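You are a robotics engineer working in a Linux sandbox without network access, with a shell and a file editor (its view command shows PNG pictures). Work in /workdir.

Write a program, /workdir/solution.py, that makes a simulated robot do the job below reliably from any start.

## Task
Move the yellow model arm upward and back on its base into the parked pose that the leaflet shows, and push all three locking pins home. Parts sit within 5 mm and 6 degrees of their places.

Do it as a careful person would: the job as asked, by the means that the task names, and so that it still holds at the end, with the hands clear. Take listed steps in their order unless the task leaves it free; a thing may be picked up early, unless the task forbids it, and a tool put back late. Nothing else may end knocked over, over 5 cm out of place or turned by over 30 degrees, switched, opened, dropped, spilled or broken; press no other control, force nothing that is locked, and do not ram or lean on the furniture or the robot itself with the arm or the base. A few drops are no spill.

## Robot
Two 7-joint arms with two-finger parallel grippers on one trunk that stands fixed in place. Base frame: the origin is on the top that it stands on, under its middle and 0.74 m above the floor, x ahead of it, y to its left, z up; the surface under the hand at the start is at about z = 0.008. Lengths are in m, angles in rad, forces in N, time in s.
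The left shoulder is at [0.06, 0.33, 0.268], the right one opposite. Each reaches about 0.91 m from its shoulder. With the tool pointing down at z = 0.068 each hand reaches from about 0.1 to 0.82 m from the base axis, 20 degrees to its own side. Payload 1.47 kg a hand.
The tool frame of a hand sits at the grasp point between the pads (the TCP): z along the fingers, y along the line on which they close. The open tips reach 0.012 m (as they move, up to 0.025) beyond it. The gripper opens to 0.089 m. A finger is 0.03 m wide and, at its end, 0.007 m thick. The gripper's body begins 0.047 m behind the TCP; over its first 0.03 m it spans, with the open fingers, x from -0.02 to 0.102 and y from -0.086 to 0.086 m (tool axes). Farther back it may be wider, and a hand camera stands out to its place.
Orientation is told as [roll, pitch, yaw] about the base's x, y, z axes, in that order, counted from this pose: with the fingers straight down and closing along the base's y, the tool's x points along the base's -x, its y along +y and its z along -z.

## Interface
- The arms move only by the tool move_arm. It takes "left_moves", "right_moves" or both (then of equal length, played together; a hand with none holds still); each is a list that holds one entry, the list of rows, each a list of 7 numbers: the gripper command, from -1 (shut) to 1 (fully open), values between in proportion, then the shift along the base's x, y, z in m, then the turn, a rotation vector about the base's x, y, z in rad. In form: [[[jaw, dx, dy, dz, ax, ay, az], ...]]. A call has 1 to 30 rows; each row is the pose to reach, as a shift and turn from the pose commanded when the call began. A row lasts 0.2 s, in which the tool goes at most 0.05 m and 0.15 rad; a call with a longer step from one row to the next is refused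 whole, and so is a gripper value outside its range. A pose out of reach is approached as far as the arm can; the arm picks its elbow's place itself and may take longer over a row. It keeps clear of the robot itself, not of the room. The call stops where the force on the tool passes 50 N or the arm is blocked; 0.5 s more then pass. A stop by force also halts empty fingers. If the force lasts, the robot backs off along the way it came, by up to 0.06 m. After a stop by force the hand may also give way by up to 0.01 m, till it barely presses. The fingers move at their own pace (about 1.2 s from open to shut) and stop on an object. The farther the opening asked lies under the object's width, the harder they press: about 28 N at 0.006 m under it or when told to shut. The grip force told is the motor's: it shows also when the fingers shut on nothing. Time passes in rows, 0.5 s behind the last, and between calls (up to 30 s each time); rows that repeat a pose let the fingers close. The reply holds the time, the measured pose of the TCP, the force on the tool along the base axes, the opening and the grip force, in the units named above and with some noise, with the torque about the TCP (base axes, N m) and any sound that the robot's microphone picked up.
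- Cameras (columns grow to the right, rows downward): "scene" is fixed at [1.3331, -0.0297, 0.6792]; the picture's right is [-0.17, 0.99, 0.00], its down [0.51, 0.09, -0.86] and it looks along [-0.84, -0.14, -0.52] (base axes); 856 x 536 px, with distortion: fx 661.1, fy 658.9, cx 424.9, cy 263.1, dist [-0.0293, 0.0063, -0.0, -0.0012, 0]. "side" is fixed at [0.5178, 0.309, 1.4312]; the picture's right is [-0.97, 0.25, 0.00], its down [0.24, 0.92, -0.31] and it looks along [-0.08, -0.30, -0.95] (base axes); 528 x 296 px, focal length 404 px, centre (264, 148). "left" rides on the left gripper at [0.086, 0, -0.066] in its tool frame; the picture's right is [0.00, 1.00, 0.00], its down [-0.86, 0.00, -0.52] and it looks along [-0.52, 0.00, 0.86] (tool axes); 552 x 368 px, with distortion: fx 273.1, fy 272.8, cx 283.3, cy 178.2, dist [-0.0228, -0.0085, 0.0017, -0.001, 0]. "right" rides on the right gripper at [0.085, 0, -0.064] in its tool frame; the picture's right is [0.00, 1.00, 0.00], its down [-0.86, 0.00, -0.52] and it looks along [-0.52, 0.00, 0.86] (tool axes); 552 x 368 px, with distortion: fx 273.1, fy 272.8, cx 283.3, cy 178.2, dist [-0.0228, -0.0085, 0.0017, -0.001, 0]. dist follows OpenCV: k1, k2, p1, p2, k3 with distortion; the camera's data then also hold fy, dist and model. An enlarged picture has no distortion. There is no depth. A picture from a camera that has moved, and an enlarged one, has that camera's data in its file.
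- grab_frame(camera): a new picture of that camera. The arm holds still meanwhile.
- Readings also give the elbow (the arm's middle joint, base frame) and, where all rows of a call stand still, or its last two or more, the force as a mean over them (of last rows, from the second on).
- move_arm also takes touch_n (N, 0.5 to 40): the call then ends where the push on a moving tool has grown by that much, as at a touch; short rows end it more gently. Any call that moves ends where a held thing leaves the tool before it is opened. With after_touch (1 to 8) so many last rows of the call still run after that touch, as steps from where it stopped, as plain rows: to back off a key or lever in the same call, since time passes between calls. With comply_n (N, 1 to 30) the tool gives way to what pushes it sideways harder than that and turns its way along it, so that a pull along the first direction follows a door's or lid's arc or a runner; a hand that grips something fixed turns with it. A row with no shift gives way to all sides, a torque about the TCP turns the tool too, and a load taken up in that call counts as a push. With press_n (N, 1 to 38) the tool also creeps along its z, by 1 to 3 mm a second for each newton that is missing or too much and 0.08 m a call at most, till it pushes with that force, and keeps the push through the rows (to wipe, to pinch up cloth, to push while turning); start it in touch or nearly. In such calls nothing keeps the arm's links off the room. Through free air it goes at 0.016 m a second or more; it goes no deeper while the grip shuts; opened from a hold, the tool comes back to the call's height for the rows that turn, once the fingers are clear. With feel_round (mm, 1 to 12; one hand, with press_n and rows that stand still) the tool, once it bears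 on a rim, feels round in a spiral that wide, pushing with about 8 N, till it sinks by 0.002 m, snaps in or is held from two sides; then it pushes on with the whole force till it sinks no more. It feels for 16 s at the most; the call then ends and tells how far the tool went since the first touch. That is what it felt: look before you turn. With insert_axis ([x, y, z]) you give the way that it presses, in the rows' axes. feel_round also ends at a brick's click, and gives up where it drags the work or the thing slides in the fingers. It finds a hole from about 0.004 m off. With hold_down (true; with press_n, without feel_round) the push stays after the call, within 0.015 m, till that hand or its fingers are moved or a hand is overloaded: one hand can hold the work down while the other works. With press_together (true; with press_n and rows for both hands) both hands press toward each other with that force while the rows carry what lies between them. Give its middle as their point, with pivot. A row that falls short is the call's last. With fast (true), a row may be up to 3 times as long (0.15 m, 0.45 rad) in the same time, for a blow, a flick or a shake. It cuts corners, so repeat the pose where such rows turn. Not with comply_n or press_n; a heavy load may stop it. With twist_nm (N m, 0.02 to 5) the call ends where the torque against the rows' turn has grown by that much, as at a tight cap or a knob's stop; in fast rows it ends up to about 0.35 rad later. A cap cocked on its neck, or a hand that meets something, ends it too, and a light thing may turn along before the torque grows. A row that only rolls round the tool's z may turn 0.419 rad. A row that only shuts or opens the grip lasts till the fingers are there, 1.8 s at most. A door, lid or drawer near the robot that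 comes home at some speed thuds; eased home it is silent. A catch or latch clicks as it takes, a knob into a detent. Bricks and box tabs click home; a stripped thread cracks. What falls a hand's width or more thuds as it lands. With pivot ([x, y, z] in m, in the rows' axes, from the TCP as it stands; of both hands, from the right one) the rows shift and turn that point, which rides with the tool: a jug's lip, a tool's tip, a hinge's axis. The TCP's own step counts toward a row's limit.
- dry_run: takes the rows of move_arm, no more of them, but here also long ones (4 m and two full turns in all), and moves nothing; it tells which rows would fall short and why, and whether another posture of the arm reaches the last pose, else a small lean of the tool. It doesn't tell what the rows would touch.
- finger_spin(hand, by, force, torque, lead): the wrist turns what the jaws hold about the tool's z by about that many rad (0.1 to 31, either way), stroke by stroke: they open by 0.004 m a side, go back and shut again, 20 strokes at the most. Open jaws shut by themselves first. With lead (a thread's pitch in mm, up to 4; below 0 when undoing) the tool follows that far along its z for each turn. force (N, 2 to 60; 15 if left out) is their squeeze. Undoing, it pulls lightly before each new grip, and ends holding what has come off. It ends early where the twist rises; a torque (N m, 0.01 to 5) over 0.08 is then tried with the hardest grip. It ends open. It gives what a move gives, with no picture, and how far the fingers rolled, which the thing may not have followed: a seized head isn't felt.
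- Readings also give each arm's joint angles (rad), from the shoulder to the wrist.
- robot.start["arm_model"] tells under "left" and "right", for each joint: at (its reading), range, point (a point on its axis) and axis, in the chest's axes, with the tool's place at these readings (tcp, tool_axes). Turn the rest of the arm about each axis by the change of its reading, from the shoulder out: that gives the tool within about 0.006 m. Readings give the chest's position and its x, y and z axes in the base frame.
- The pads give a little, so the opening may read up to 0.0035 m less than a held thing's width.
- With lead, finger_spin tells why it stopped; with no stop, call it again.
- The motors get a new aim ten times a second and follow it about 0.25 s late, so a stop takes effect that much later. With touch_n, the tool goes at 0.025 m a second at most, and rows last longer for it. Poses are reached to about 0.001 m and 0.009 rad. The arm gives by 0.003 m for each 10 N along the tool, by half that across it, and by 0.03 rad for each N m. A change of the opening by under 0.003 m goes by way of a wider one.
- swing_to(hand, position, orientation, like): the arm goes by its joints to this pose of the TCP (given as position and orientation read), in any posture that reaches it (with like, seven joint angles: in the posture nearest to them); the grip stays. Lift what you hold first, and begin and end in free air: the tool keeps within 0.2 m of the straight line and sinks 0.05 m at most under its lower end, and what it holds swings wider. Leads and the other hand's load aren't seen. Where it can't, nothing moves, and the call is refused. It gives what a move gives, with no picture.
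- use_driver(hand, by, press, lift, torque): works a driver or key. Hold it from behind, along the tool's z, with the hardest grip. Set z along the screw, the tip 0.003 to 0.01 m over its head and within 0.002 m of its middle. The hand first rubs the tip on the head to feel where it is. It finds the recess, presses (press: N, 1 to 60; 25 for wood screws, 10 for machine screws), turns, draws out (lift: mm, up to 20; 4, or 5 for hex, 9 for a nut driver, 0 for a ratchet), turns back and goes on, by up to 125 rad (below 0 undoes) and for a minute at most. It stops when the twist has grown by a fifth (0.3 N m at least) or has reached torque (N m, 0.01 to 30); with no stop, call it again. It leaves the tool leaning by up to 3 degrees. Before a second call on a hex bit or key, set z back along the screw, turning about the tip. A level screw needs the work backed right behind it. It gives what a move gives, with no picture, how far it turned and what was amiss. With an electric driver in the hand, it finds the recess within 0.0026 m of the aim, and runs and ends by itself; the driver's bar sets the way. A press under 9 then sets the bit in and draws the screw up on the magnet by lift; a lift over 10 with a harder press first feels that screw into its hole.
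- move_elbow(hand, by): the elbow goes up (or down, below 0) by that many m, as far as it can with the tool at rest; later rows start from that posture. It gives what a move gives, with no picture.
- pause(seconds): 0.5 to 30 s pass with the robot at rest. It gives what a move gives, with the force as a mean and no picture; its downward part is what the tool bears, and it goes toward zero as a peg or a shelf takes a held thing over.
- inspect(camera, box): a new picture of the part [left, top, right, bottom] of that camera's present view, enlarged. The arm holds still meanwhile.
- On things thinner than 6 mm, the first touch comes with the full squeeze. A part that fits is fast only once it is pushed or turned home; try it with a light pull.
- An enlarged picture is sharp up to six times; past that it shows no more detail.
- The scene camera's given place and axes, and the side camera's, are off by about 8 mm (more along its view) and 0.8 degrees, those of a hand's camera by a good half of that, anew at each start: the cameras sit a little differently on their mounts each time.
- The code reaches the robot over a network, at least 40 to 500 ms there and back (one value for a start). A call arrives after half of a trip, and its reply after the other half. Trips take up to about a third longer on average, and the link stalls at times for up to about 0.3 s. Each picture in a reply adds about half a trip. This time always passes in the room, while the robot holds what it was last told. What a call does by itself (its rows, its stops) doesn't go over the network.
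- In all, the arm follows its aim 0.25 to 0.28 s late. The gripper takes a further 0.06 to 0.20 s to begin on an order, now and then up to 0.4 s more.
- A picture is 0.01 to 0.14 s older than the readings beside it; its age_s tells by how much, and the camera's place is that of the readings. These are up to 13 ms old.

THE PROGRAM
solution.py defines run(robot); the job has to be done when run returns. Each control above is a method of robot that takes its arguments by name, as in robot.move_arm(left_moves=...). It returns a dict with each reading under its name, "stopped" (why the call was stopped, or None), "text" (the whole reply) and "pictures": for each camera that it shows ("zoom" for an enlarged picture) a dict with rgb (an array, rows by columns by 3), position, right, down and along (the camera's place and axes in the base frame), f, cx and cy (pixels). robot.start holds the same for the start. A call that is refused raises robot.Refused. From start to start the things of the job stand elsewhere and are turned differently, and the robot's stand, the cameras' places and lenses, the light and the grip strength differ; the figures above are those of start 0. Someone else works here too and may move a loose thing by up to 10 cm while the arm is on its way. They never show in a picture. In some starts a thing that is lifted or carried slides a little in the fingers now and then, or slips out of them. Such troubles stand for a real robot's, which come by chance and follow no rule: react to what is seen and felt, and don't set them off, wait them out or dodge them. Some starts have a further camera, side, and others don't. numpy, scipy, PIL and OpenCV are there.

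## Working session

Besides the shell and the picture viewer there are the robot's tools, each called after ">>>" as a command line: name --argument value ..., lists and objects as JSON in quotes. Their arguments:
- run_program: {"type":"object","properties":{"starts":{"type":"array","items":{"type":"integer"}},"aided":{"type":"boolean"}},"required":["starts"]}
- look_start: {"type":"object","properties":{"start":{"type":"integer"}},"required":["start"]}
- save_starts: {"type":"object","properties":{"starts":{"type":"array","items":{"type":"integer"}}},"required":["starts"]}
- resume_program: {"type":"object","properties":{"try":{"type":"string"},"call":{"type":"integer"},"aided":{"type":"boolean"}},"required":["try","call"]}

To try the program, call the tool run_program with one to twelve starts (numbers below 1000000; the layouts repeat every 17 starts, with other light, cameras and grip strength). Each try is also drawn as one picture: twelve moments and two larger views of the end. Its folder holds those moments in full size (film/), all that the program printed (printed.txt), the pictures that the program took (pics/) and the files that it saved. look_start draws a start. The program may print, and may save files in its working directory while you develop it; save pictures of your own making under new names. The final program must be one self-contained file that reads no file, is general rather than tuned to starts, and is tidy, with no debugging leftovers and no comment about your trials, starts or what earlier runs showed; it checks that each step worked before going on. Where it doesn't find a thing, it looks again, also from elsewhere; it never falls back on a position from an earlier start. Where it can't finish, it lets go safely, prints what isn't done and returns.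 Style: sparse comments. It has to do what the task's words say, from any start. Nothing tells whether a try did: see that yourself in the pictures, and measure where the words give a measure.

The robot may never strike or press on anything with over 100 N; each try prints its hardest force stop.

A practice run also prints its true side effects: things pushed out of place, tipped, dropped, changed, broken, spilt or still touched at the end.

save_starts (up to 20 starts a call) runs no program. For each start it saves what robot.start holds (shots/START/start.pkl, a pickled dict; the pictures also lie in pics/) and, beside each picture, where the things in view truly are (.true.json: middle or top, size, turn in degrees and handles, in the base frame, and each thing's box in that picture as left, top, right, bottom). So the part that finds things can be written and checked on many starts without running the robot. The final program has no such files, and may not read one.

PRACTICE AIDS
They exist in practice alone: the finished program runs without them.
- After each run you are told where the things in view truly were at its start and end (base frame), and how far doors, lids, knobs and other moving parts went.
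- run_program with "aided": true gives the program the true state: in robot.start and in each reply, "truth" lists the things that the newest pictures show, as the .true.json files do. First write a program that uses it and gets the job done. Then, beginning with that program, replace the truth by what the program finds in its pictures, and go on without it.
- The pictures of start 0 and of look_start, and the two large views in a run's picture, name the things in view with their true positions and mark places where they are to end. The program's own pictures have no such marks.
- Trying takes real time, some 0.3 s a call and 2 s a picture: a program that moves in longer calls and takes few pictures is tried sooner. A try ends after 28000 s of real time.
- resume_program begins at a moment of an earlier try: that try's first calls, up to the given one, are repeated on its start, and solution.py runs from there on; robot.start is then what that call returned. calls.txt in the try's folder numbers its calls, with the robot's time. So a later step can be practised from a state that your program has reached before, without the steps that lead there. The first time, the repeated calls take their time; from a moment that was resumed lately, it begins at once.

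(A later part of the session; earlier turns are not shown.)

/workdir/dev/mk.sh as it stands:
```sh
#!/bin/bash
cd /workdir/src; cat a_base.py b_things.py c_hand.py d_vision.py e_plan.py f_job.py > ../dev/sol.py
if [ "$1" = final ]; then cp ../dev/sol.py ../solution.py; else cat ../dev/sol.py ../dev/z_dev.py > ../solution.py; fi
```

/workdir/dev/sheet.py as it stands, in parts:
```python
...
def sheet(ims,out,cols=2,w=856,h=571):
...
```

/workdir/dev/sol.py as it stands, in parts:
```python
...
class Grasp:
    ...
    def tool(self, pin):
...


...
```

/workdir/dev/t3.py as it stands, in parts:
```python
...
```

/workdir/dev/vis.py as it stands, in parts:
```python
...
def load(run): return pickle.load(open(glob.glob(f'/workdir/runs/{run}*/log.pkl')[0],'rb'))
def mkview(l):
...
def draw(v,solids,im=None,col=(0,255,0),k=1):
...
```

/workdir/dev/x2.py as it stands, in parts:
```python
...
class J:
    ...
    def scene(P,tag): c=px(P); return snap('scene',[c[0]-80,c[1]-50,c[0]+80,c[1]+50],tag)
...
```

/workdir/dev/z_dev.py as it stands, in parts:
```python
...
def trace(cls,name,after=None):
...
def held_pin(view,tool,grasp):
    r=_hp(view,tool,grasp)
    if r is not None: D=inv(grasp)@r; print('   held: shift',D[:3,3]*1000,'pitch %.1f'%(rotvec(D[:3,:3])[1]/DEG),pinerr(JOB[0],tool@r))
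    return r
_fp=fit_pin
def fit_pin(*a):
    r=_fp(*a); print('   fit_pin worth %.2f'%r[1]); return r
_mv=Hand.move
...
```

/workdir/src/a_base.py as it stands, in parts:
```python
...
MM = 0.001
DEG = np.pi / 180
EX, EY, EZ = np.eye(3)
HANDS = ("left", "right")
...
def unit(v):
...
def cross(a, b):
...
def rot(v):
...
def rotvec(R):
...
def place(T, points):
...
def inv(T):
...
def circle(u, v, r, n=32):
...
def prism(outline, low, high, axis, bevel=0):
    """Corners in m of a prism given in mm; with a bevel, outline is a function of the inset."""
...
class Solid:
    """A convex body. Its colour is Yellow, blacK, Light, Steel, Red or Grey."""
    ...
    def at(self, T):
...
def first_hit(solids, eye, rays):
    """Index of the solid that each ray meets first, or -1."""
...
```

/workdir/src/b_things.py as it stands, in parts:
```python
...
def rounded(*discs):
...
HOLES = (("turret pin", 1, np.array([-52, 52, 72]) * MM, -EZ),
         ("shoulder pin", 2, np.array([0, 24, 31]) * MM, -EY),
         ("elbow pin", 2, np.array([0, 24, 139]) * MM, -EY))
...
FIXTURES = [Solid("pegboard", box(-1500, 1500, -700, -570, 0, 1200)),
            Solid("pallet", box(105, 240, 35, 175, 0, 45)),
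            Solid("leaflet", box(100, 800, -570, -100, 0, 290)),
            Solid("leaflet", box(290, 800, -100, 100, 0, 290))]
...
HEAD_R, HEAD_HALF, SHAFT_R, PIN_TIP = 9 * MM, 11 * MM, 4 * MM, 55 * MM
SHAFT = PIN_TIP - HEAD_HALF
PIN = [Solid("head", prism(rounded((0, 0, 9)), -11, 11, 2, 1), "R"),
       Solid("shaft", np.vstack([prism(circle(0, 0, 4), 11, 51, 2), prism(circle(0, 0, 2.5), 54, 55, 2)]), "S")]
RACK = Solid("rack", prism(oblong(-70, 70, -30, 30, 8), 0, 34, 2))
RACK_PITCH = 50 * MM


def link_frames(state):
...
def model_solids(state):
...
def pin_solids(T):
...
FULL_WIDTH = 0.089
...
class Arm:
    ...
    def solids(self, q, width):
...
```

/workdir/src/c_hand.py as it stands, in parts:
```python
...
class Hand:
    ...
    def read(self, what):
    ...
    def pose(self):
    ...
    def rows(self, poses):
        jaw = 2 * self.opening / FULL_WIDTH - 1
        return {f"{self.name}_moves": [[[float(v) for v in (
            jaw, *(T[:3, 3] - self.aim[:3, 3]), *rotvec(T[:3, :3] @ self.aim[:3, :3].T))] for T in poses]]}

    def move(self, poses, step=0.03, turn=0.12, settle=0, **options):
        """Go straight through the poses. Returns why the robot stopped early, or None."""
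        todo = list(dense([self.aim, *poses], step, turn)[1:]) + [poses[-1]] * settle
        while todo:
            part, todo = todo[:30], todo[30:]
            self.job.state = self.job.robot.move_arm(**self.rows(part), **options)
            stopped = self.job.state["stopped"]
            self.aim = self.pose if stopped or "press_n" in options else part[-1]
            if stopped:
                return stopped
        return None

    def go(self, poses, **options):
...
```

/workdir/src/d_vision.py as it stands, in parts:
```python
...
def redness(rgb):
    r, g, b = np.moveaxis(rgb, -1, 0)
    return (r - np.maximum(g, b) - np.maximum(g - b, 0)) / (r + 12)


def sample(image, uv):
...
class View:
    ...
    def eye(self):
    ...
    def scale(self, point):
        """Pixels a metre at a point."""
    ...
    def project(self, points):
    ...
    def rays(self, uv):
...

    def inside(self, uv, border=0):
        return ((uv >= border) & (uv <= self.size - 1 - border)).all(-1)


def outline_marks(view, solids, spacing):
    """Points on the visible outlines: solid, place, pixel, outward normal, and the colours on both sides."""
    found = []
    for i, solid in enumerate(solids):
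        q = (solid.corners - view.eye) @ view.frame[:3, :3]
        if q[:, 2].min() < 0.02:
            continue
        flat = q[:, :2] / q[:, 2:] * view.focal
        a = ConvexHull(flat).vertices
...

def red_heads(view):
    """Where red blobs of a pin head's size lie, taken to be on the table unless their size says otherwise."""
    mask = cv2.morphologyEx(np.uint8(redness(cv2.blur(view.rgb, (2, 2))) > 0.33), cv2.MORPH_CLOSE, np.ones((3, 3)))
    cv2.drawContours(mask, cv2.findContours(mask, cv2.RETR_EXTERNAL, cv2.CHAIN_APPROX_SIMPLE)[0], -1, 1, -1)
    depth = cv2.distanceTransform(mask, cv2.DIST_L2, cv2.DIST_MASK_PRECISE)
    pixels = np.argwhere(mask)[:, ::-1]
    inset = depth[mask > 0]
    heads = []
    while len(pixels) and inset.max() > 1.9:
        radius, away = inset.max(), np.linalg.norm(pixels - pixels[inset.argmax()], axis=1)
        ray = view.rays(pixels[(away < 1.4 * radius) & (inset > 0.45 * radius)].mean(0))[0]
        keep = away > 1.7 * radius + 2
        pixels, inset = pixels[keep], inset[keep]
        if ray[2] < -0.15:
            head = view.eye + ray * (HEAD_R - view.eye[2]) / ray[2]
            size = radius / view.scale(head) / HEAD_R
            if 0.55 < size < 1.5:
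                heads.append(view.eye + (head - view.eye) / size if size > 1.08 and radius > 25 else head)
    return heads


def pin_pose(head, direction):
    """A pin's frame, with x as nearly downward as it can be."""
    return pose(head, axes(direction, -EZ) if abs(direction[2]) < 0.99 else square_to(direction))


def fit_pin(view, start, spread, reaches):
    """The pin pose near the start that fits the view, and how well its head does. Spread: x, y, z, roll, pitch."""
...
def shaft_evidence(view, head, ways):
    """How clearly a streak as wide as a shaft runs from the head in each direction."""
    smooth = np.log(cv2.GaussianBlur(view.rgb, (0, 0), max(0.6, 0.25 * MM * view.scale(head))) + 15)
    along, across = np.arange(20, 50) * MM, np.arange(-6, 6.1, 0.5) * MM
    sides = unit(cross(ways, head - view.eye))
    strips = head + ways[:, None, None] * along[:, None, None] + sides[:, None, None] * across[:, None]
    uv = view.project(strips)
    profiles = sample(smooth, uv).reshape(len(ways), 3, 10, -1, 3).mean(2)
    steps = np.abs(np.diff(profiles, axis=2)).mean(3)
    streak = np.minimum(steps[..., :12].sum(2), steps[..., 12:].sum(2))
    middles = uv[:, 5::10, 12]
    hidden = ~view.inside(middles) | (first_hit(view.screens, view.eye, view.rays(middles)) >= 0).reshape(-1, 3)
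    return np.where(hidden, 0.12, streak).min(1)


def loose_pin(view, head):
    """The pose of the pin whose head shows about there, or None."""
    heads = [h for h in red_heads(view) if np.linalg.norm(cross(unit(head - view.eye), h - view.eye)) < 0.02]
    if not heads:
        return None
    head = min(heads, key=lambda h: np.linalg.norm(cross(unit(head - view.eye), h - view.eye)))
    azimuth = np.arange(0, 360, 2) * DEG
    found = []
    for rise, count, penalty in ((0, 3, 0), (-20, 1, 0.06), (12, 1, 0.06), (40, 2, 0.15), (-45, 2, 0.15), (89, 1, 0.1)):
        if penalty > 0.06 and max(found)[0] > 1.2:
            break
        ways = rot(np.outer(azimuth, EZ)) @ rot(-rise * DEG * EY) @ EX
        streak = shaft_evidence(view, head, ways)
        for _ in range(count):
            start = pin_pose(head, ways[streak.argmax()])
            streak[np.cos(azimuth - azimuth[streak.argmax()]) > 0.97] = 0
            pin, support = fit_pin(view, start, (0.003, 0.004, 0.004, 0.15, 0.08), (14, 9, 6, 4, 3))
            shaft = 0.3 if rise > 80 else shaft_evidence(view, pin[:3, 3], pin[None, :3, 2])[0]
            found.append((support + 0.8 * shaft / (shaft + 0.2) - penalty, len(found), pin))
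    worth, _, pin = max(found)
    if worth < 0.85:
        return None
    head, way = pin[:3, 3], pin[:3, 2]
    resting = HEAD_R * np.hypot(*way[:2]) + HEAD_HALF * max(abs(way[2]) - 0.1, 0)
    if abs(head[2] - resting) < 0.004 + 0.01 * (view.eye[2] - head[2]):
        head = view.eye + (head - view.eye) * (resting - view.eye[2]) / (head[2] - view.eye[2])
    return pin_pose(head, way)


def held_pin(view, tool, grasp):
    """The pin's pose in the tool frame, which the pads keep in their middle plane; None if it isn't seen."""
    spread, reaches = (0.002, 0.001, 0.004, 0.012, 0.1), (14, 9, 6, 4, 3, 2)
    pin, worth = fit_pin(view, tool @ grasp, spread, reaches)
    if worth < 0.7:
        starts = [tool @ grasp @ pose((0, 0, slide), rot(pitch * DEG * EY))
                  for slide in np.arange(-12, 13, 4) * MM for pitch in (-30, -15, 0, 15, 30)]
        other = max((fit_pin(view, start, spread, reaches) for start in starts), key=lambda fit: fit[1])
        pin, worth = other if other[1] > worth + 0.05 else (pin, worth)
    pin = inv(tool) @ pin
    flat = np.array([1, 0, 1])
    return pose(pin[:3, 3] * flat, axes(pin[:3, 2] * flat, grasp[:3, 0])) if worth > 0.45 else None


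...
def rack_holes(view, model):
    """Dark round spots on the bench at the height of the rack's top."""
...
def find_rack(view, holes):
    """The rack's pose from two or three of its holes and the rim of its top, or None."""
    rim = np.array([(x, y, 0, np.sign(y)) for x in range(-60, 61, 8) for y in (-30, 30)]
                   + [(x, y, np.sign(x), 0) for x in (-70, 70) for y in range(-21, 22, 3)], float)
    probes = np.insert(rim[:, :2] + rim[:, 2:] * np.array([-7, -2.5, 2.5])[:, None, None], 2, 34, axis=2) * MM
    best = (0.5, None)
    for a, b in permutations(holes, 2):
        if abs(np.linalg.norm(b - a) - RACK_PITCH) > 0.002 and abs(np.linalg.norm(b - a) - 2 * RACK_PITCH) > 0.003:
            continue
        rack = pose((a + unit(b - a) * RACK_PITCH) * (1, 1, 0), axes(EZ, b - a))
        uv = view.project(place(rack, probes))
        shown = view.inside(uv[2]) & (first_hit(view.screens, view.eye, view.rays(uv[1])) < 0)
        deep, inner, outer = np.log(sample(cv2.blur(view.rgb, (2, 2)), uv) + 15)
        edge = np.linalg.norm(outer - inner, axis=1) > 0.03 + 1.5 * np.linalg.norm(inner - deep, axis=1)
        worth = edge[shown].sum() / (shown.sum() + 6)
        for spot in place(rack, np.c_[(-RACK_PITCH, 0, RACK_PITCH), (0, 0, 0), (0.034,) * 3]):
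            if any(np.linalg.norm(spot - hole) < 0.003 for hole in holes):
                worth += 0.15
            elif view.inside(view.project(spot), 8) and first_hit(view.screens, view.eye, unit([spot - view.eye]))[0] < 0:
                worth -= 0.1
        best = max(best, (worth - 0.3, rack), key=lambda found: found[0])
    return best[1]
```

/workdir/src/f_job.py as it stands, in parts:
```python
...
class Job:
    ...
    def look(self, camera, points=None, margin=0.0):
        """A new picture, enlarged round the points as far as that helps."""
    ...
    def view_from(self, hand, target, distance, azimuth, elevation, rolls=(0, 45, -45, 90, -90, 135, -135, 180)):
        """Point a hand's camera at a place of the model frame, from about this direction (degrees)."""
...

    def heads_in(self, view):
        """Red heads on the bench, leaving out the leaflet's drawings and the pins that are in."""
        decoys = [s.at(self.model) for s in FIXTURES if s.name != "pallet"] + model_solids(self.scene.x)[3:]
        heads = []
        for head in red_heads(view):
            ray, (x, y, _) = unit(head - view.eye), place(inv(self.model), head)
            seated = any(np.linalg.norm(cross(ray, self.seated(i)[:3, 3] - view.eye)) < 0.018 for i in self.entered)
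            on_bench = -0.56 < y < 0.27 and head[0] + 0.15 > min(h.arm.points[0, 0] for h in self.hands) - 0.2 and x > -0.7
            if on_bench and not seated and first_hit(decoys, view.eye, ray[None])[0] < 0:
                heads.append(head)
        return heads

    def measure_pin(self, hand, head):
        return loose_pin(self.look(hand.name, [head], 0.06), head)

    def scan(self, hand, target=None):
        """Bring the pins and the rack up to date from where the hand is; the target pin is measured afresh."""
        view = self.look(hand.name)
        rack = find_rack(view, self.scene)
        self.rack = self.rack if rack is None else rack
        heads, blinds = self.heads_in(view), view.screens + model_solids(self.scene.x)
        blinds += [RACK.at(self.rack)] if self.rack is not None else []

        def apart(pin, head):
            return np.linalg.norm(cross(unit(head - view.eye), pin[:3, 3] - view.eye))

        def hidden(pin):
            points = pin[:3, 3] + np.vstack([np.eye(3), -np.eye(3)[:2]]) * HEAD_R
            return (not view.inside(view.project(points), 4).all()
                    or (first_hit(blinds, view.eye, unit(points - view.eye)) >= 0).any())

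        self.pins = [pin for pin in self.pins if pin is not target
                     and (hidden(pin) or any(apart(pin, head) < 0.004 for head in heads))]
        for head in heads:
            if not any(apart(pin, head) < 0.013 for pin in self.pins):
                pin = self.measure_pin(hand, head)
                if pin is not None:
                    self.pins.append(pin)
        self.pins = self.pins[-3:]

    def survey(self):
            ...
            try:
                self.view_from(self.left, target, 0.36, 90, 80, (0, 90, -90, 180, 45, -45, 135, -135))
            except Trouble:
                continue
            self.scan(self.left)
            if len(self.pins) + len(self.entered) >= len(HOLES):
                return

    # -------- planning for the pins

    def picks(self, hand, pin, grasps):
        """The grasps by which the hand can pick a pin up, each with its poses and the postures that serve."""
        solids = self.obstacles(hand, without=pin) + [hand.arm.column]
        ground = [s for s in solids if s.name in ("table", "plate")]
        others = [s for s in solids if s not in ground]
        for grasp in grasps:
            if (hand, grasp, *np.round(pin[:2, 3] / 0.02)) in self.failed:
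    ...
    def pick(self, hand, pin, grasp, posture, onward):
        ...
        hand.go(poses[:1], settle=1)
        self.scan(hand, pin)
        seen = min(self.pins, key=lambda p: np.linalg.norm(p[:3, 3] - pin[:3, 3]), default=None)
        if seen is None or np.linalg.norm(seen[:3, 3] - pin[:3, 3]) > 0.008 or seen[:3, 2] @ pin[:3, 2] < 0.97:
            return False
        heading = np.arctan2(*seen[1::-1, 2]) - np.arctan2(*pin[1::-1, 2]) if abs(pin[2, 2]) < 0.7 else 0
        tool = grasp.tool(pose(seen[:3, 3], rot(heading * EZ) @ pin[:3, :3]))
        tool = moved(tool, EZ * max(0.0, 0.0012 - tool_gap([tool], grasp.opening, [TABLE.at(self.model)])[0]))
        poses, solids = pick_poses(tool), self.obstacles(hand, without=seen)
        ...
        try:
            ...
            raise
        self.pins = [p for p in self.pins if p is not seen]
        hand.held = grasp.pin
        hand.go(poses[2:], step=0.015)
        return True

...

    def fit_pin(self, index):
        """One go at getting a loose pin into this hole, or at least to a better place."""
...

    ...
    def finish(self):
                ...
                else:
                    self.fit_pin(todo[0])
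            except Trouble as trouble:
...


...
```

View /workdir/pics/s.png

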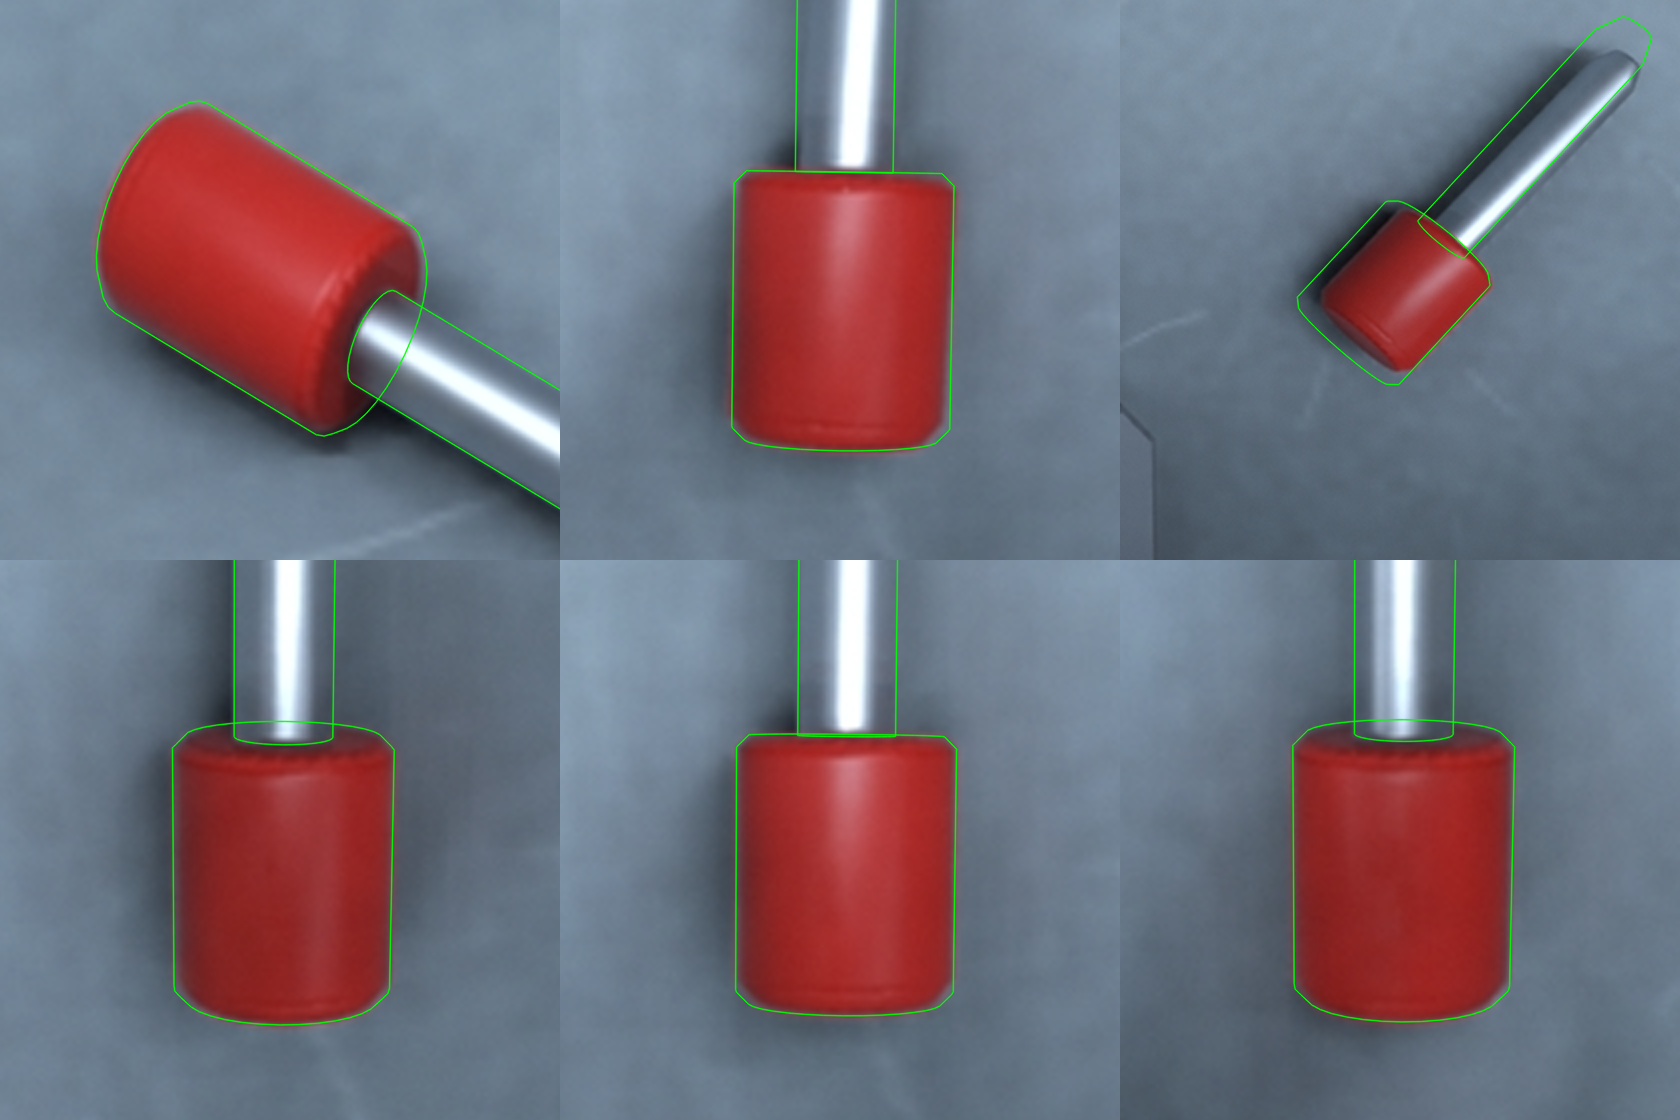

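```bash
cd /workdir; python3 - <<'EOF'
p='src/b_things.py'; s=open(p).read()
s=s.replace("""PIN = [Solid("head", prism(rounded((0, 0, 9)), -11, 11, 2, 1), "R"),""","""PIN = [Solid("head", np.vstack([prism(circle(0, 0, r), -z, z, 2) for r, z in ((9, 9.5), (8.6, 10.6), (7.5, 11))]), "R"),""")
open(p,'w').write(s)
p='src/d_vision.py'; s=open(p).read()
s=s.replace("/ (r + 12)","/ (r + 28)")
a=s.index("def red_heads("); b=s.index("def pin_pose(")
s=s[:a]+'''def red_heads(view):
    """Red blobs of about a pin head's size: where each lies if it is on the table, and where by its size."""
    mask = cv2.morphologyEx(np.uint8(redness(cv2.blur(view.rgb, (2, 2))) > 0.3), cv2.MORPH_CLOSE, np.ones((3, 3)))
    cv2.drawContours(mask, cv2.findContours(mask, cv2.RETR_EXTERNAL, cv2.CHAIN_APPROX_SIMPLE)[0], -1, 1, -1)
    depth = cv2.distanceTransform(mask, cv2.DIST_L2, cv2.DIST_MASK_PRECISE)
    pixels = np.argwhere(mask)[:, ::-1]
    inset = depth[mask > 0]
    heads = []
    while len(pixels) and inset.max() > 1.9:
        radius, away = inset.max(), np.linalg.norm(pixels - pixels[inset.argmax()], axis=1)
        ray = view.rays(pixels[(away < 1.4 * radius) & (inset > 0.45 * radius)].mean(0))[0]
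        keep = away > 1.7 * radius + 2
        pixels, inset = pixels[keep], inset[keep]
        if ray[2] < -0.15:
            head = view.eye + ray * (HEAD_R - view.eye[2]) / ray[2]
            size = radius / view.scale(head) / HEAD_R
            if 0.55 < size < 1.6:
                heads.append((head, view.eye + (head - view.eye) / max(size, 1)))
    return heads


'''+s[b:]
a=s.index("def loose_pin("); b=s.index("def held_pin(")
s=s[:a]+'''def loose_pin(view, near):
    """The pose of the pin whose head shows about there, or None. Most pins lie flat on the table."""
    heads = [h for h in red_heads(view) if view.miss(near, h[0]) < 0.02]
    if not heads:
        return None
    low, high = min(heads, key=lambda h: view.miss(near, h[0]))
    azimuth, found = np.arange(0, 360, 2) * DEG, []
    for head, rise, count, penalty in ((low, 0, 3, 0), (high, 0, 1, 0.05), (low, -20, 1, 0.15), (low, 15, 1, 0.15),
                                       (high, 40, 2, 0.2), (high, -45, 2, 0.2), (low, 89, 1, 0.15)):
        if found and max(found)[0] > 1.2:
            break
        ways = rot(np.outer(azimuth, EZ)) @ rot(-rise * DEG * EY) @ EX
        streak = shaft_evidence(view, head, ways)
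        for _ in range(count):
            start = pin_pose(head, ways[streak.argmax()])
            streak[np.cos(azimuth - azimuth[streak.argmax()]) > 0.97] = 0
            pin, support = fit_pin(view, start, (0.003, 0.004, 0.004, 0.3, 0.08), (14, 9, 7, 5, 5, 3))
            shaft = 0.3 if rise > 80 else shaft_evidence(view, pin[:3, 3], pin[None, :3, 2])[0]
            found.append((support + 0.8 * shaft / (shaft + 0.2) - penalty, len(found), pin))
    worth, _, pin = max(found)
    if worth < 0.85:
        return None
    head, way = pin[:3, 3], pin[:3, 2]
    resting = HEAD_R * np.hypot(*way[:2]) + HEAD_HALF * max(abs(way[2]) - 0.1, 0)
    if abs(head[2] - resting) < 0.003 + 0.01 * (view.eye[2] - head[2]):
        head = view.eye + (head - view.eye) * (resting - view.eye[2]) / (head[2] - view.eye[2])
    return pin_pose(head, way)


'''+s[b:]
s=s.replace('''    def inside(self, uv, border=0):
        return ((uv >= border) & (uv <= self.size - 1 - border)).all(-1)
''','''    def inside(self, uv, border=0):
        return ((uv >= border) & (uv <= self.size - 1 - border)).all(-1)

    def shows(self, points, blinds=()):
        """Which points are in the picture and not behind the robot or these solids."""
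        clear = first_hit(self.screens + list(blinds), self.eye, unit(points - self.eye)) < 0
        return clear & self.inside(self.project(points), 4)

    def miss(self, point, through):
        """How far a point is from the line of sight through another."""
        return np.linalg.norm(cross(unit(through - self.eye), point - self.eye))
''')
s=s.replace('''    uv = view.project(strips)
    profiles = sample(smooth, uv).reshape(len(ways), 3, 10, -1, 3).mean(2)
''','''    profiles = sample(smooth, view.project(strips)).reshape(len(ways), 3, 10, -1, 3).mean(2)
''')
s=s.replace('''    middles = uv[:, 5::10, 12]
    hidden = ~view.inside(middles) | (first_hit(view.screens, view.eye, view.rays(middles)) >= 0).reshape(-1, 3)
    return np.where(hidden, 0.12, streak).min(1)
''','''    return np.where(view.shows(strips[:, 5::10, 12].reshape(-1, 3)).reshape(-1, 3), streak, 0.12).min(1)
''')
s=s.replace('''        uv = view.project(place(rack, probes))
        shown = view.inside(uv[2]) & (first_hit(view.screens, view.eye, view.rays(uv[1])) < 0)
        deep, inner, outer = np.log(sample(cv2.blur(view.rgb, (2, 2)), uv) + 15)
''','''        points, spots = place(rack, probes), place(rack, RACK_HOLES)
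        shown = view.shows(points[2])
        deep, inner, outer = np.log(sample(cv2.blur(view.rgb, (2, 2)), view.project(points)) + 15)
''')
s=s.replace('''        worth = edge[shown].sum() / (shown.sum() + 6)
        for spot in place(rack, np.c_[(-RACK_PITCH, 0, RACK_PITCH), (0, 0, 0), (0.034,) * 3]):
            if any(np.linalg.norm(spot - hole) < 0.003 for hole in holes):
                worth += 0.15
            elif view.inside(view.project(spot), 8) and first_hit(view.screens, view.eye, unit([spot - view.eye]))[0] < 0:
                worth -= 0.1
        best = max(best, (worth - 0.3, rack), key=lambda found: found[0])
''','''        dark = np.linalg.norm(spots[:, None] - holes, axis=2).min(1) < 0.003
        worth = edge[shown].sum() / (shown.sum() + 6) + (0.2 if dark.all() else -0.1 * view.shows(spots[~dark]).sum())
        best = max(best, (worth, rack), key=lambda found: found[0])
''')
open(p,'w').write(s)
p='src/b_things.py'; s=open(p).read()
s=s.replace("RACK_PITCH = 50 * MM\n","RACK_PITCH = 50 * MM\nRACK_HOLES = np.array([(i * RACK_PITCH, 0, 34 * MM) for i in (-1, 0, 1)])\n"); open(p,'w').write(s)

p='src/f_job.py'; s=open(p).read()
a=s.index("    def heads_in("); b=s.index("    # -------- planning for the pins")
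s=s[:a]+'''    def heads_in(self, view):
        """Red heads on the bench, leaving out the leaflet's drawings and the pins that are in."""
        decoys = [s.at(self.model) for s in FIXTURES if s.name != "pallet"] + model_solids(self.scene.x)[3:]
        heads = []
        for head, _ in red_heads(view):
            x, y, _ = place(inv(self.model), head)
            seated = any(view.miss(self.seated(i)[:3, 3], head) < 0.018 for i in self.entered)
            if x > -0.7 and -0.56 < y < 0.27 and not seated and first_hit(decoys, view.eye, unit([head - view.eye]))[0] < 0:
                heads.append(head)
        return heads

    def measure_pin(self, hand, head):
        return loose_pin(self.look(hand.name, [head], 0.06), head)

    def scan(self, hand, target=None):
        """Bring the pins and the rack up to date from where the hand is; the target pin is measured afresh."""
        view, blinds = self.look(hand.name), model_solids(self.scene.x)
        holes = rack_holes(view, self.model)
        rack = find_rack(view, holes)
        if rack is None and self.rack is not None:
            spots = place(self.rack, RACK_HOLES)
            gone = [all(np.linalg.norm(hole - spot) > 0.005 for hole in holes) for spot in spots]
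            rack = None if all(gone) and view.shows(spots, blinds).sum() > 1 else self.rack
        self.rack = rack
        blinds += [] if rack is None else [RACK.at(rack)]
        heads, unseen, seen = self.heads_in(view), [], []
        for pin in self.pins:
            if pin is not target and any(view.miss(pin[:3, 3], head) < 0.004 for head in heads):
                seen.append(pin)
            elif pin is not target and not view.shows(pin[:3, 3] + np.vstack([np.eye(3), -EX, -EY]) * HEAD_R, blinds).all():
                unseen.append(pin)
        for head in heads:
            if not any(view.miss(pin[:3, 3], head) < 0.013 for pin in seen + unseen):
                pin = self.measure_pin(hand, head)
                seen += [] if pin is None else [pin]
        self.pins = seen + unseen[:max(len(HOLES) - len(self.entered) - len(seen), 0)]

    def survey(self):
        """Look over the bench until the rack and all loose pins are known."""
        def places():
            yield (-0.26, 0.05, 0)
            for camera in self.lenses:
                if camera not in HANDS:
                    for head in self.heads_in(self.look(camera)):
                        if not any(np.linalg.norm(pin[:3, 3] - head) < 0.03 for pin in self.pins):
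                            yield place(inv(self.model), head)
            yield from ((-0.2, -0.12, 0), (-0.36, 0.14, 0), (0, 0.14, 0), (-0.42, -0.05, 0), (-0.1, -0.2, 0))

        for target in places():
            try:
                self.view_from(self.left, target, 0.36, 90, 80, (0, 90, -90, 180, 45, -45, 135, -135))
            except Trouble:
                continue
            self.scan(self.left)
            if self.rack is not None and len(self.pins) + len(self.entered) >= len(HOLES):
                return

'''+s[b:]
s=s.replace('''        self.scan(hand, pin)
        seen = min(self.pins, key=lambda p: np.linalg.norm(p[:3, 3] - pin[:3, 3]), default=None)
        if seen is None or''','''        rack = self.rack
        self.scan(hand, pin)
        seen = min(self.pins, key=lambda p: np.linalg.norm(p[:3, 3] - pin[:3, 3]), default=None)
        if rack is not None and (self.rack is None or np.linalg.norm(self.rack[:3, 3] - rack[:3, 3]) > 0.005):
            return False
        if seen is None or''')
s=s.replace('''            return False
        try:
            hand.go([tool @ pose(-0.045 * EZ)], step=0.015)''','''            return False
        self.pins = [p for p in self.pins if p is not seen]
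        try:
            hand.go([tool @ pose(-0.045 * EZ)], step=0.015)''')
s=s.replace('''            raise
        self.pins = [p for p in self.pins if p is not seen]
''','''            raise
''')
s=s.replace("def fit_pin(self, index)","def bring_pin(self, index)").replace("self.fit_pin(todo[0])","self.bring_pin(todo[0])")
open(p,'w').write(s)

p='src/c_hand.py'; s=open(p).read()
s=s.replace('''        jaw = 2 * self.opening / FULL_WIDTH - 1
        return {f"{self.name}_moves": [[[float(v) for v in (
            jaw, *(T[:3, 3] - self.aim[:3, 3]), *rotvec(T[:3, :3] @ self.aim[:3, :3].T))] for T in poses]]}
''','''        jaw, turn, rows = 2 * self.opening / FULL_WIDTH - 1, np.zeros(3), []
        for T in poses:
            short = rotvec(T[:3, :3] @ self.aim[:3, :3].T)
            turn = min(short, short - 2 * np.pi * unit(short), key=lambda w: np.linalg.norm(w - turn))
            rows.append([float(v) for v in (jaw, *(T[:3, 3] - self.aim[:3, 3]), *turn)])
        return {f"{self.name}_moves": [rows]}
''')
s=s.replace('''            part, todo = todo[:30], todo[30:]
''','''            count = next((i for i, T in enumerate(todo[:30]) if np.trace(T[:3, :3] @ self.aim[:3, :3].T) < 0), 30)
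            part, todo = todo[:count], todo[count:]
''')
open(p,'w').write(s)
p='dev/z_dev.py'; s=open(p).read()
s=s.replace("r=_fp(*a); print('   fit_pin worth %.2f'%r[1]); return r","r=_fp(*a); return r")
s=s.replace("print('   held: shift'","print('   held: sup %.2f'%_fp(view,tool@r,(.002,.001,.004,.012,.1),(3,2))[1],'shift'")
open(p,'w').write(s)
EOF
dev/mk.sh; cd dev; python3 t3.py 012_start0 | cut -c1-150 | sed 's/holes \[.*\]\] /holes /'
```

```text
14 0.19 holes [[-290.0, 50.0], [-240.0, 50.0], [-190.0, 50.0], [-106.5, -75.5], [-106.1, 170.9], [-89.0, 171.5], [-63.2, 171.5], [-37.4, 171.4], [-23.
15 0.11 ('err [-0.1  0.9  1.1] tilt 87.0/90 yaw -0.2', 'sup 0.63', 'shaft', [0.7699999809265137, 0.11999999731779099])
16 0.11 ('err [-0.4  2.4  0.2] tilt 89.4/90 yaw -0.5', 'sup 0.77', 'shaft', [0.9399999976158142, 0.009999999776482582])
17 0.11 ('err [-0.3  1.9  0.1] tilt 89.6/90 yaw 0.1', 'sup 0.83', 'shaft', [0.33000001311302185, 0.019999999552965164])
18 0.07 holes [261.1  22. ]
19 0.11 ('err [-0.7  0.7  0.2] tilt 89.5/90 yaw 0.1', 'sup 0.85', 'shaft', [0.8700000047683716, 0.03999999910593033])
20 0.10 holes [[-289.8, 49.9], [-239.7, 50.0], [-189.6, 49.9], [-106.0, -75.7], [-105.9, 170.9], [-89.0, 171.5], [-62.8, 171.3], [-37.0, 171.5], [-23.
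21 0.10 ('err [ 1.   1.1 -0.3] tilt 86.7/83 yaw 177.0', 'sup 0.88', 'shaft', [0.9100000262260437, 0.019999999552965164])
22 0.07 holes [261.4  22.2]
23 0.10 ('err [-0.   1.5  0.9] tilt 89.6/83 yaw 178.1', 'sup 0.67', 'shaft', [0.8899999856948853, 0.019999999552965164])
24 0.12 holes [[-289.7, 50.3], [-239.7, 50.3], [-189.6, 50.2], [-106.2, -75.3], [-88.9, 171.6], [-63.1, 171.5], [-37.0, 171.5], [-23.4, 43.8], [-11.2,
25 0.11 ('err [0.  2.4 0.2] tilt 89.6/90 yaw -0.5', 'sup 0.77', 'shaft', [0.8799999952316284, 0.009999999776482582])
26 0.05 holes [] None
27 0.11 ('err [0.1 0.7 0.1] tilt 89.7/90 yaw 0.4', 'sup 0.67', 'shaft', [0.7400000095367432, 0.019999999552965164])
28 0.12 ('err [-0.6  2.   0.8] tilt 88.0/90 yaw -0.4', 'sup 0.89', 'shaft', [0.9700000286102295, 0.029999999329447746])
29 0.11 holes [[-290.0, 50.0], [-239.9, 50.0], [-189.9, 50.0], [-106.6, -75.4], [-106.1, 170.9], [-89.1, 171.6], [-63.4, 171.4], [-37.5, 170.9], [-23.
30 0.05 holes [] None
31 0.11 ('err [0.1 0.6 0.1] tilt 89.9/90 yaw 0.3', 'sup 0.87', 'shaft', [0.8199999928474426, 0.019999999552965164])
32 0.12 holes [[-289.9, 50.4], [-239.9, 50.2], [-189.9, 50.1], [-106.4, -75.4], [-106.0, 171.0], [-89.0, 171.5], [-63.0, 171.0], [-37.0, 171.5], [-23.
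33 0.10 ('err [-0.1  1.9  0.2] tilt 89.6/90 yaw 0.1', 'sup 0.81', 'shaft', [0.3499999940395355, 0.019999999552965164])
35 0.08 holes [[-289.5, 50.1], [-239.9, 50.0], [-189.6, 50.1], [-113.0, -78.7], [-112.7, 167.6], [-95.8, 168.4], [-70.0, 168.5], [-44.0, 168.0], [-14.
36 0.10 ('err [0.  1.6 0.4] tilt 89.0/90 yaw -0.0', 'sup 0.76', 'shaft', [0.699999988079071, 0.009999999776482582])
38 0.09 holes [261.
39 0.11 ('err [-0.4  1.7  0.6] tilt 88.4/90 yaw -0.1', 'sup 0.75', 'shaft', [0.699999988079071, 0.019999999552965164])
40 0.06 holes None
41 0.10 ('err [0.3 2.1 0.1] tilt 89.9/90 yaw 0.0', 'sup 0.85', 'shaft', [0.8100000023841858, 0.019999999552965164])
42 0.08 holes [261.5  21.9]
43 0.11 ('err [-0.2  1.7  0. ] tilt 89.9/90 yaw 0.2', 'sup 0.85', 'shaft', [0.5899999737739563, 0.019999999552965164])
44 0.05 holes [] None
45 0.11 ('err [0.2 0.6 0.2] tilt 89.5/90 yaw 0.3', 'sup 0.63', 'shaft', [0.7799999713897705, 0.019999999552965164])
46 0.11 holes [[-289.9, 50.0], [-239.8, 50.0], [-189.9, 50.0], [-106.3, -75.6], [-106.0, 170.3], [-88.8, 171.5], [-63.0, 171.5], [-37.2, 171.5], [-23.
47 0.10 ('err [-0.1  1.7  0.2] tilt 89.6/90 yaw 0.1', 'sup 0.81', 'shaft', [0.3499999940395355, 0.019999999552965164])
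48 0.05 holes [] None
49 0.11 ('err [-0.1  0.7  0.3] tilt 89.1/90 yaw 0.3', 'sup 0.76', 'shaft', [0.8600000143051147, 0.019999999552965164])
50 0.12 holes [[-289.9, 50.0], [-239.7, 50.1], [-189.5, 50.0], [-106.3, -75.5], [-106.0, 170.7], [-88.9, 171.1], [-62.9, 171.6], [-37.0, 171.5], [-23.
51 0.06 holes [261.1  21.8]
52 0.10 ('err [0.  1.  0.1] tilt 87.7/83 yaw 177.2', 'sup 0.89', 'shaft', [0.9300000071525574, 0.019999999552965164])
```

>>> run_program --starts '[0]' --aided true

```text
start 0: the program ran to its end; ended at 269 s after 169 calls; force stops 0; side effects: none; picture: runs/013_start0/film.png
truly, at the start (base frame, m): locking pin middle [0.124, 0.075, 0.009], turned 90.0 degrees; locking pin middle [0.189, -0.079, 0.009], turned 14.0 degrees; locking pin middle [0.374, 0.063, 0.009], turned -119.0 degrees; model upper arm middle [0.46, -0.19, 0.172], turned to -55.0 degrees (shut -55.0, open 18.0); model forearm middle [0.538, -0.245, 0.196], turned to -98.0 degrees (shut -148.0, open -60.0); model turret middle [0.39, -0.192, 0.1], turned to 28.0 degrees (shut -40.0, open 60.0); locking pin rack middle [0.262, 0.021, 0.017], turned 135.0 degrees; model wrist middle [0.593, -0.233, 0.08], turned to -27.0 degrees (shut -50.0, open 35.0); leaflet middle [0.502, -0.579, 0.133], turned 146.0 degrees
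truly, at the end (base frame, m): locking pin middle [0.396, -0.11, 0.062], turned -71.0 degrees; locking pin middle [0.189, -0.079, 0.009], turned 14.0 degrees; locking pin middle [0.374, 0.063, 0.009], turned -119.0 degrees; locking pin rack middle [0.262, 0.021, 0.017], turned 135.0 degrees; model upper arm middle [0.388, -0.158, 0.201], turned to 18.3 degrees (shut -55.0, open 18.0); model forearm middle [0.364, -0.175, 0.268], turned to -148.3 degrees (shut -148.0, open -60.0); model turret middle [0.387, -0.188, 0.1], turned to 0.0 degrees (shut -40.0, open 60.0); model wrist middle [0.456, -0.228, 0.197], turned to 34.4 degrees (shut -50.0, open 35.0); leaflet middle [0.502, -0.579, 0.133], turned 146.0 degrees
truly, parts that move: model upper arm turns from -55 (shut) to 18 (open) degrees: -55 at the start, -55 to 18.3 on the way, 18.3 at the end; model forearm turns from -148 (shut) to -60 (open) degrees: -98 at the start, -148.3 to -98 on the way, -148.3 at the end; model turret turns from -40 (shut) to 60 (open) degrees: 28 at the start, 0 to 30 on the way, 0 at the end; model wrist turns from -50 (shut) to 35 (open) degrees: -27 at the start, -28 to 35 on the way, 34.4 at the end
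239.9   50.2]
   guarded 5 ok short 1.1 F [-0.2  0.3 -0.3]
   guarded 5 ok short 0.7 F [ 0.4 -0.5  0.8]
[108 161s cpu0.3] pick left  True w 0.0176
   held: sup 0.84 shift [ 2.1  0.  -1.6] pitch -8.0 err [1.  0.5 1.4] tilt 8.1/0 yaw 29.2
   guarded 5 STOP short 25.1 F [-0.5  0.5  1.7]
   held: sup 0.66 shift [-0.   0.  -0.2] pitch 3.7 err [-0.1 -0.6  1.2] tilt 3.7/8 yaw 31.5
   guarded 5 STOP short 5.9 F [2.9 0.3 1.2]
   guarded 10 ok short 2.7 F [ 4.  -1.3  4.1]
[121 186s cpu1.2] insert 0  depth 20.1
   guarded 6 STOP short 13.2 F [0.6 0.5 0.5]
[125 196s cpu0.0] push_home 0  
[130 203s cpu0.2] scan left  pins 2 rack [-239.9   49.9]
[130 203s cpu2.7] plan_insertion 1  cost 3.94 tilt 15 roll 0 open 0.032 psi 300
[130 203s cpu1.8] plan_insertion 1  cost 3.64 tilt 35 roll 0 open 0.032 psi 240
[133 212s cpu0.0] pick left FAIL 
the left arm would not swing: it found no way there; nothing moved
[137 216s cpu0.2] scan left  pins 2 rack [-239.9   50. ]
[137 216s cpu2.6] plan_insertion 1  cost 3.94 tilt 15 roll 0 open 0.032 psi 300
[137 216s cpu1.8] plan_insertion 1  cost 3.64 tilt 35 roll 0 open 0.032 psi 240
[139 223s cpu0.0] pick left FAIL 
the left arm would not swing: it found no way there; nothing moved
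[143 227s cpu0.2] scan left  pins 2 rack [-239.8   50. ]
[143 227s cpu2.7] plan_insertion 1  cost 3.94 tilt 15 roll 0 open 0.032 psi 300
[143 227s cpu1.8] plan_insertion 1  cost 3.64 tilt 35 roll 0 open 0.032 psi 240
[145 234s cpu0.0] pick left FAIL 
the left arm would not swing: it found no way there; nothing moved
[149 238s cpu0.2] scan left  pins 2 rack [-240.1   50. ]
[149 238s cpu2.7] plan_insertion 1  cost 3.94 tilt 15 roll 0 open 0.032 psi 300
[149 238s cpu1.8] plan_insertion 1  cost 3.64 tilt 35 roll 0 open 0.032 psi 240
[151 246s cpu0.0] pick left FAIL 
the left arm would not swing: it found no way there; nothing moved
[155 250s cpu0.2] scan left  pins 2 rack [-239.9   50.2]
[155 250s cpu2.9] plan_insertion 1  cost 3.94 tilt 15 roll 0 open 0.032 psi 300
[155 250s cpu2.0] plan_insertion 1  cost 3.64 tilt 35 roll 0 open 0.032 psi 240
[157 257s cpu0.0] pick left FAIL 
the left arm would not swing: it found no way there; nothing moved
[161 261s cpu0.2] scan left  pins 2 rack [-239.9   50.2]
[161 261s cpu2.9] plan_insertion 1  cost 3.94 tilt 15 roll 0 open 0.032 psi 300
[161 261s cpu1.9] plan_insertion 1  cost 3.64 tilt 35 roll 0 open 0.032 psi 240
[163 269s cpu0.0] pick left FAIL 
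the left arm would not swing: it found no way there; nothing moved
done {0}
```

```bash
cd /workdir; sed -n 17,40p runs/013_start0/printed.txt | cut -c1-200; cd dev; cat > t5.py <<'EOF'
from vis import *
import sys
L=load(sys.argv[1]); ims=[]
for i,l in enumerate(L):
    if l['tag']=='measure_held':
        v,sc=mkview(l); T,q,w,held=l['hands']['left']; h=held_pin(v,T,held)
        print(i,l['n'],None if h is None else rotvec(held[:3,:3].T@h[:3,:3])/DEG,[(t['centre'],t['tilt'],t['yaw']) for t in l['truth'] if t['name']=='locking pin'])
        ims.append(draw(v,pin_solids(T@(held if h is None else h)),k=2))
sheet(ims[:6],'../pics/s.png',2,828,552)
EOF
python3 t5.py 013_start0
```

```text
[69 113s cpu0.3] measure_joints  [   0.1   18.2 -148.1   34.7] [0.1, 18.3, -148.3, 34.6] [ 395.7 -183.4   -1. ]
[75 119s cpu0.1] measure_pin left  [-360.5    6.8   10. ] h-135 r0 err [-0.   1.7  0.1] tilt 89.7/90 yaw 0.1
[76 119s cpu0.1] measure_pin left  [-211.5  153.2   10. ] h16 r3 err [-0.   0.8  1.1] tilt 87.2/90 yaw -0.2
[77 119s cpu0.1] measure_pin left  [-202.8  -82.5   10. ] h149 r0 err [-0.1  2.4  0.2] tilt 89.6/90 yaw -0.5
[77 119s cpu0.6] scan left  pins 3 rack [-240.   50.]
[77 119s cpu0.4] plan_insertion 0  cost 1.51 tilt 25 roll 0 open 0.032 psi 90
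[77 119s cpu1.2] plan_insertion 0  None
[77 119s cpu2.8] plan_insertion 0  cost 3.59 tilt 25 roll 0 open 0.032 psi 90
[84 130s cpu0.1] measure_pin left  [-359.5    6.1   10. ] h-135 r0 err [0.1 0.5 0.1] tilt 89.6/90 yaw 0.2
[84 130s cpu0.3] scan left  pins 3 rack [-240.   50.]
   guarded 5 ok short 0.6 F [-1.1  0.1 -0.8]
   guarded 5 ok short 1.2 F [ 0.5  0.4 -0.4]
[90 138s cpu0.3] pick left  True w 0.0
   # 91 stopped in row 1 (left hand): the held thing left the tool; the commanded pose is now the measured one []
the left hand was stopped: stopped in row 1 (left hand): the held thing left the tool; the commanded pose is now the measured one
[96 143s cpu0.1] measure_pin left  [-367.1    1.4   10. ] h-136 r0 err [0.5 1.8 0.1] tilt 89.7/90 yaw 0.3
[96 143s cpu0.3] scan left  pins 3 rack [-239.9   50.2]
[96 143s cpu2.7] plan_insertion 0  cost 3.55 tilt 25 roll 0 open 0.032 psi 90
[96 143s cpu1.3] plan_insertion 0  None
[96 143s cpu0.5] plan_insertion 0  cost 1.46 tilt 25 roll 0 open 0.032 psi 90
[102 152s cpu0.1] measure_pin left  [-366.6    0.4   10. ] h-135 r0 err [0.2 0.7 0.2] tilt 89.5/90 yaw 0.4
[102 152s cpu0.3] scan left  pins 3 rack [-239.9   50.2]
   guarded 5 ok short 1.1 F [-0.2  0.3 -0.3]
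   guarded 5 ok short 0.7 F [ 0.4 -0.5  0.8]
24 112 [ 0. -8.  0.] [([0.396, -0.109, 0.145], 0, -74.0), ([0.189, -0.079, 0.009], 90, 14.0), ([0.374, 0.063, 0.009], 90, -119.0)]
25 116 [0.  3.7 0. ] [([0.395, -0.11, 0.118], 8, -73.0), ([0.189, -0.079, 0.009], 90, 14.0), ([0.374, 0.063, 0.009], 90, -119.0)]
```

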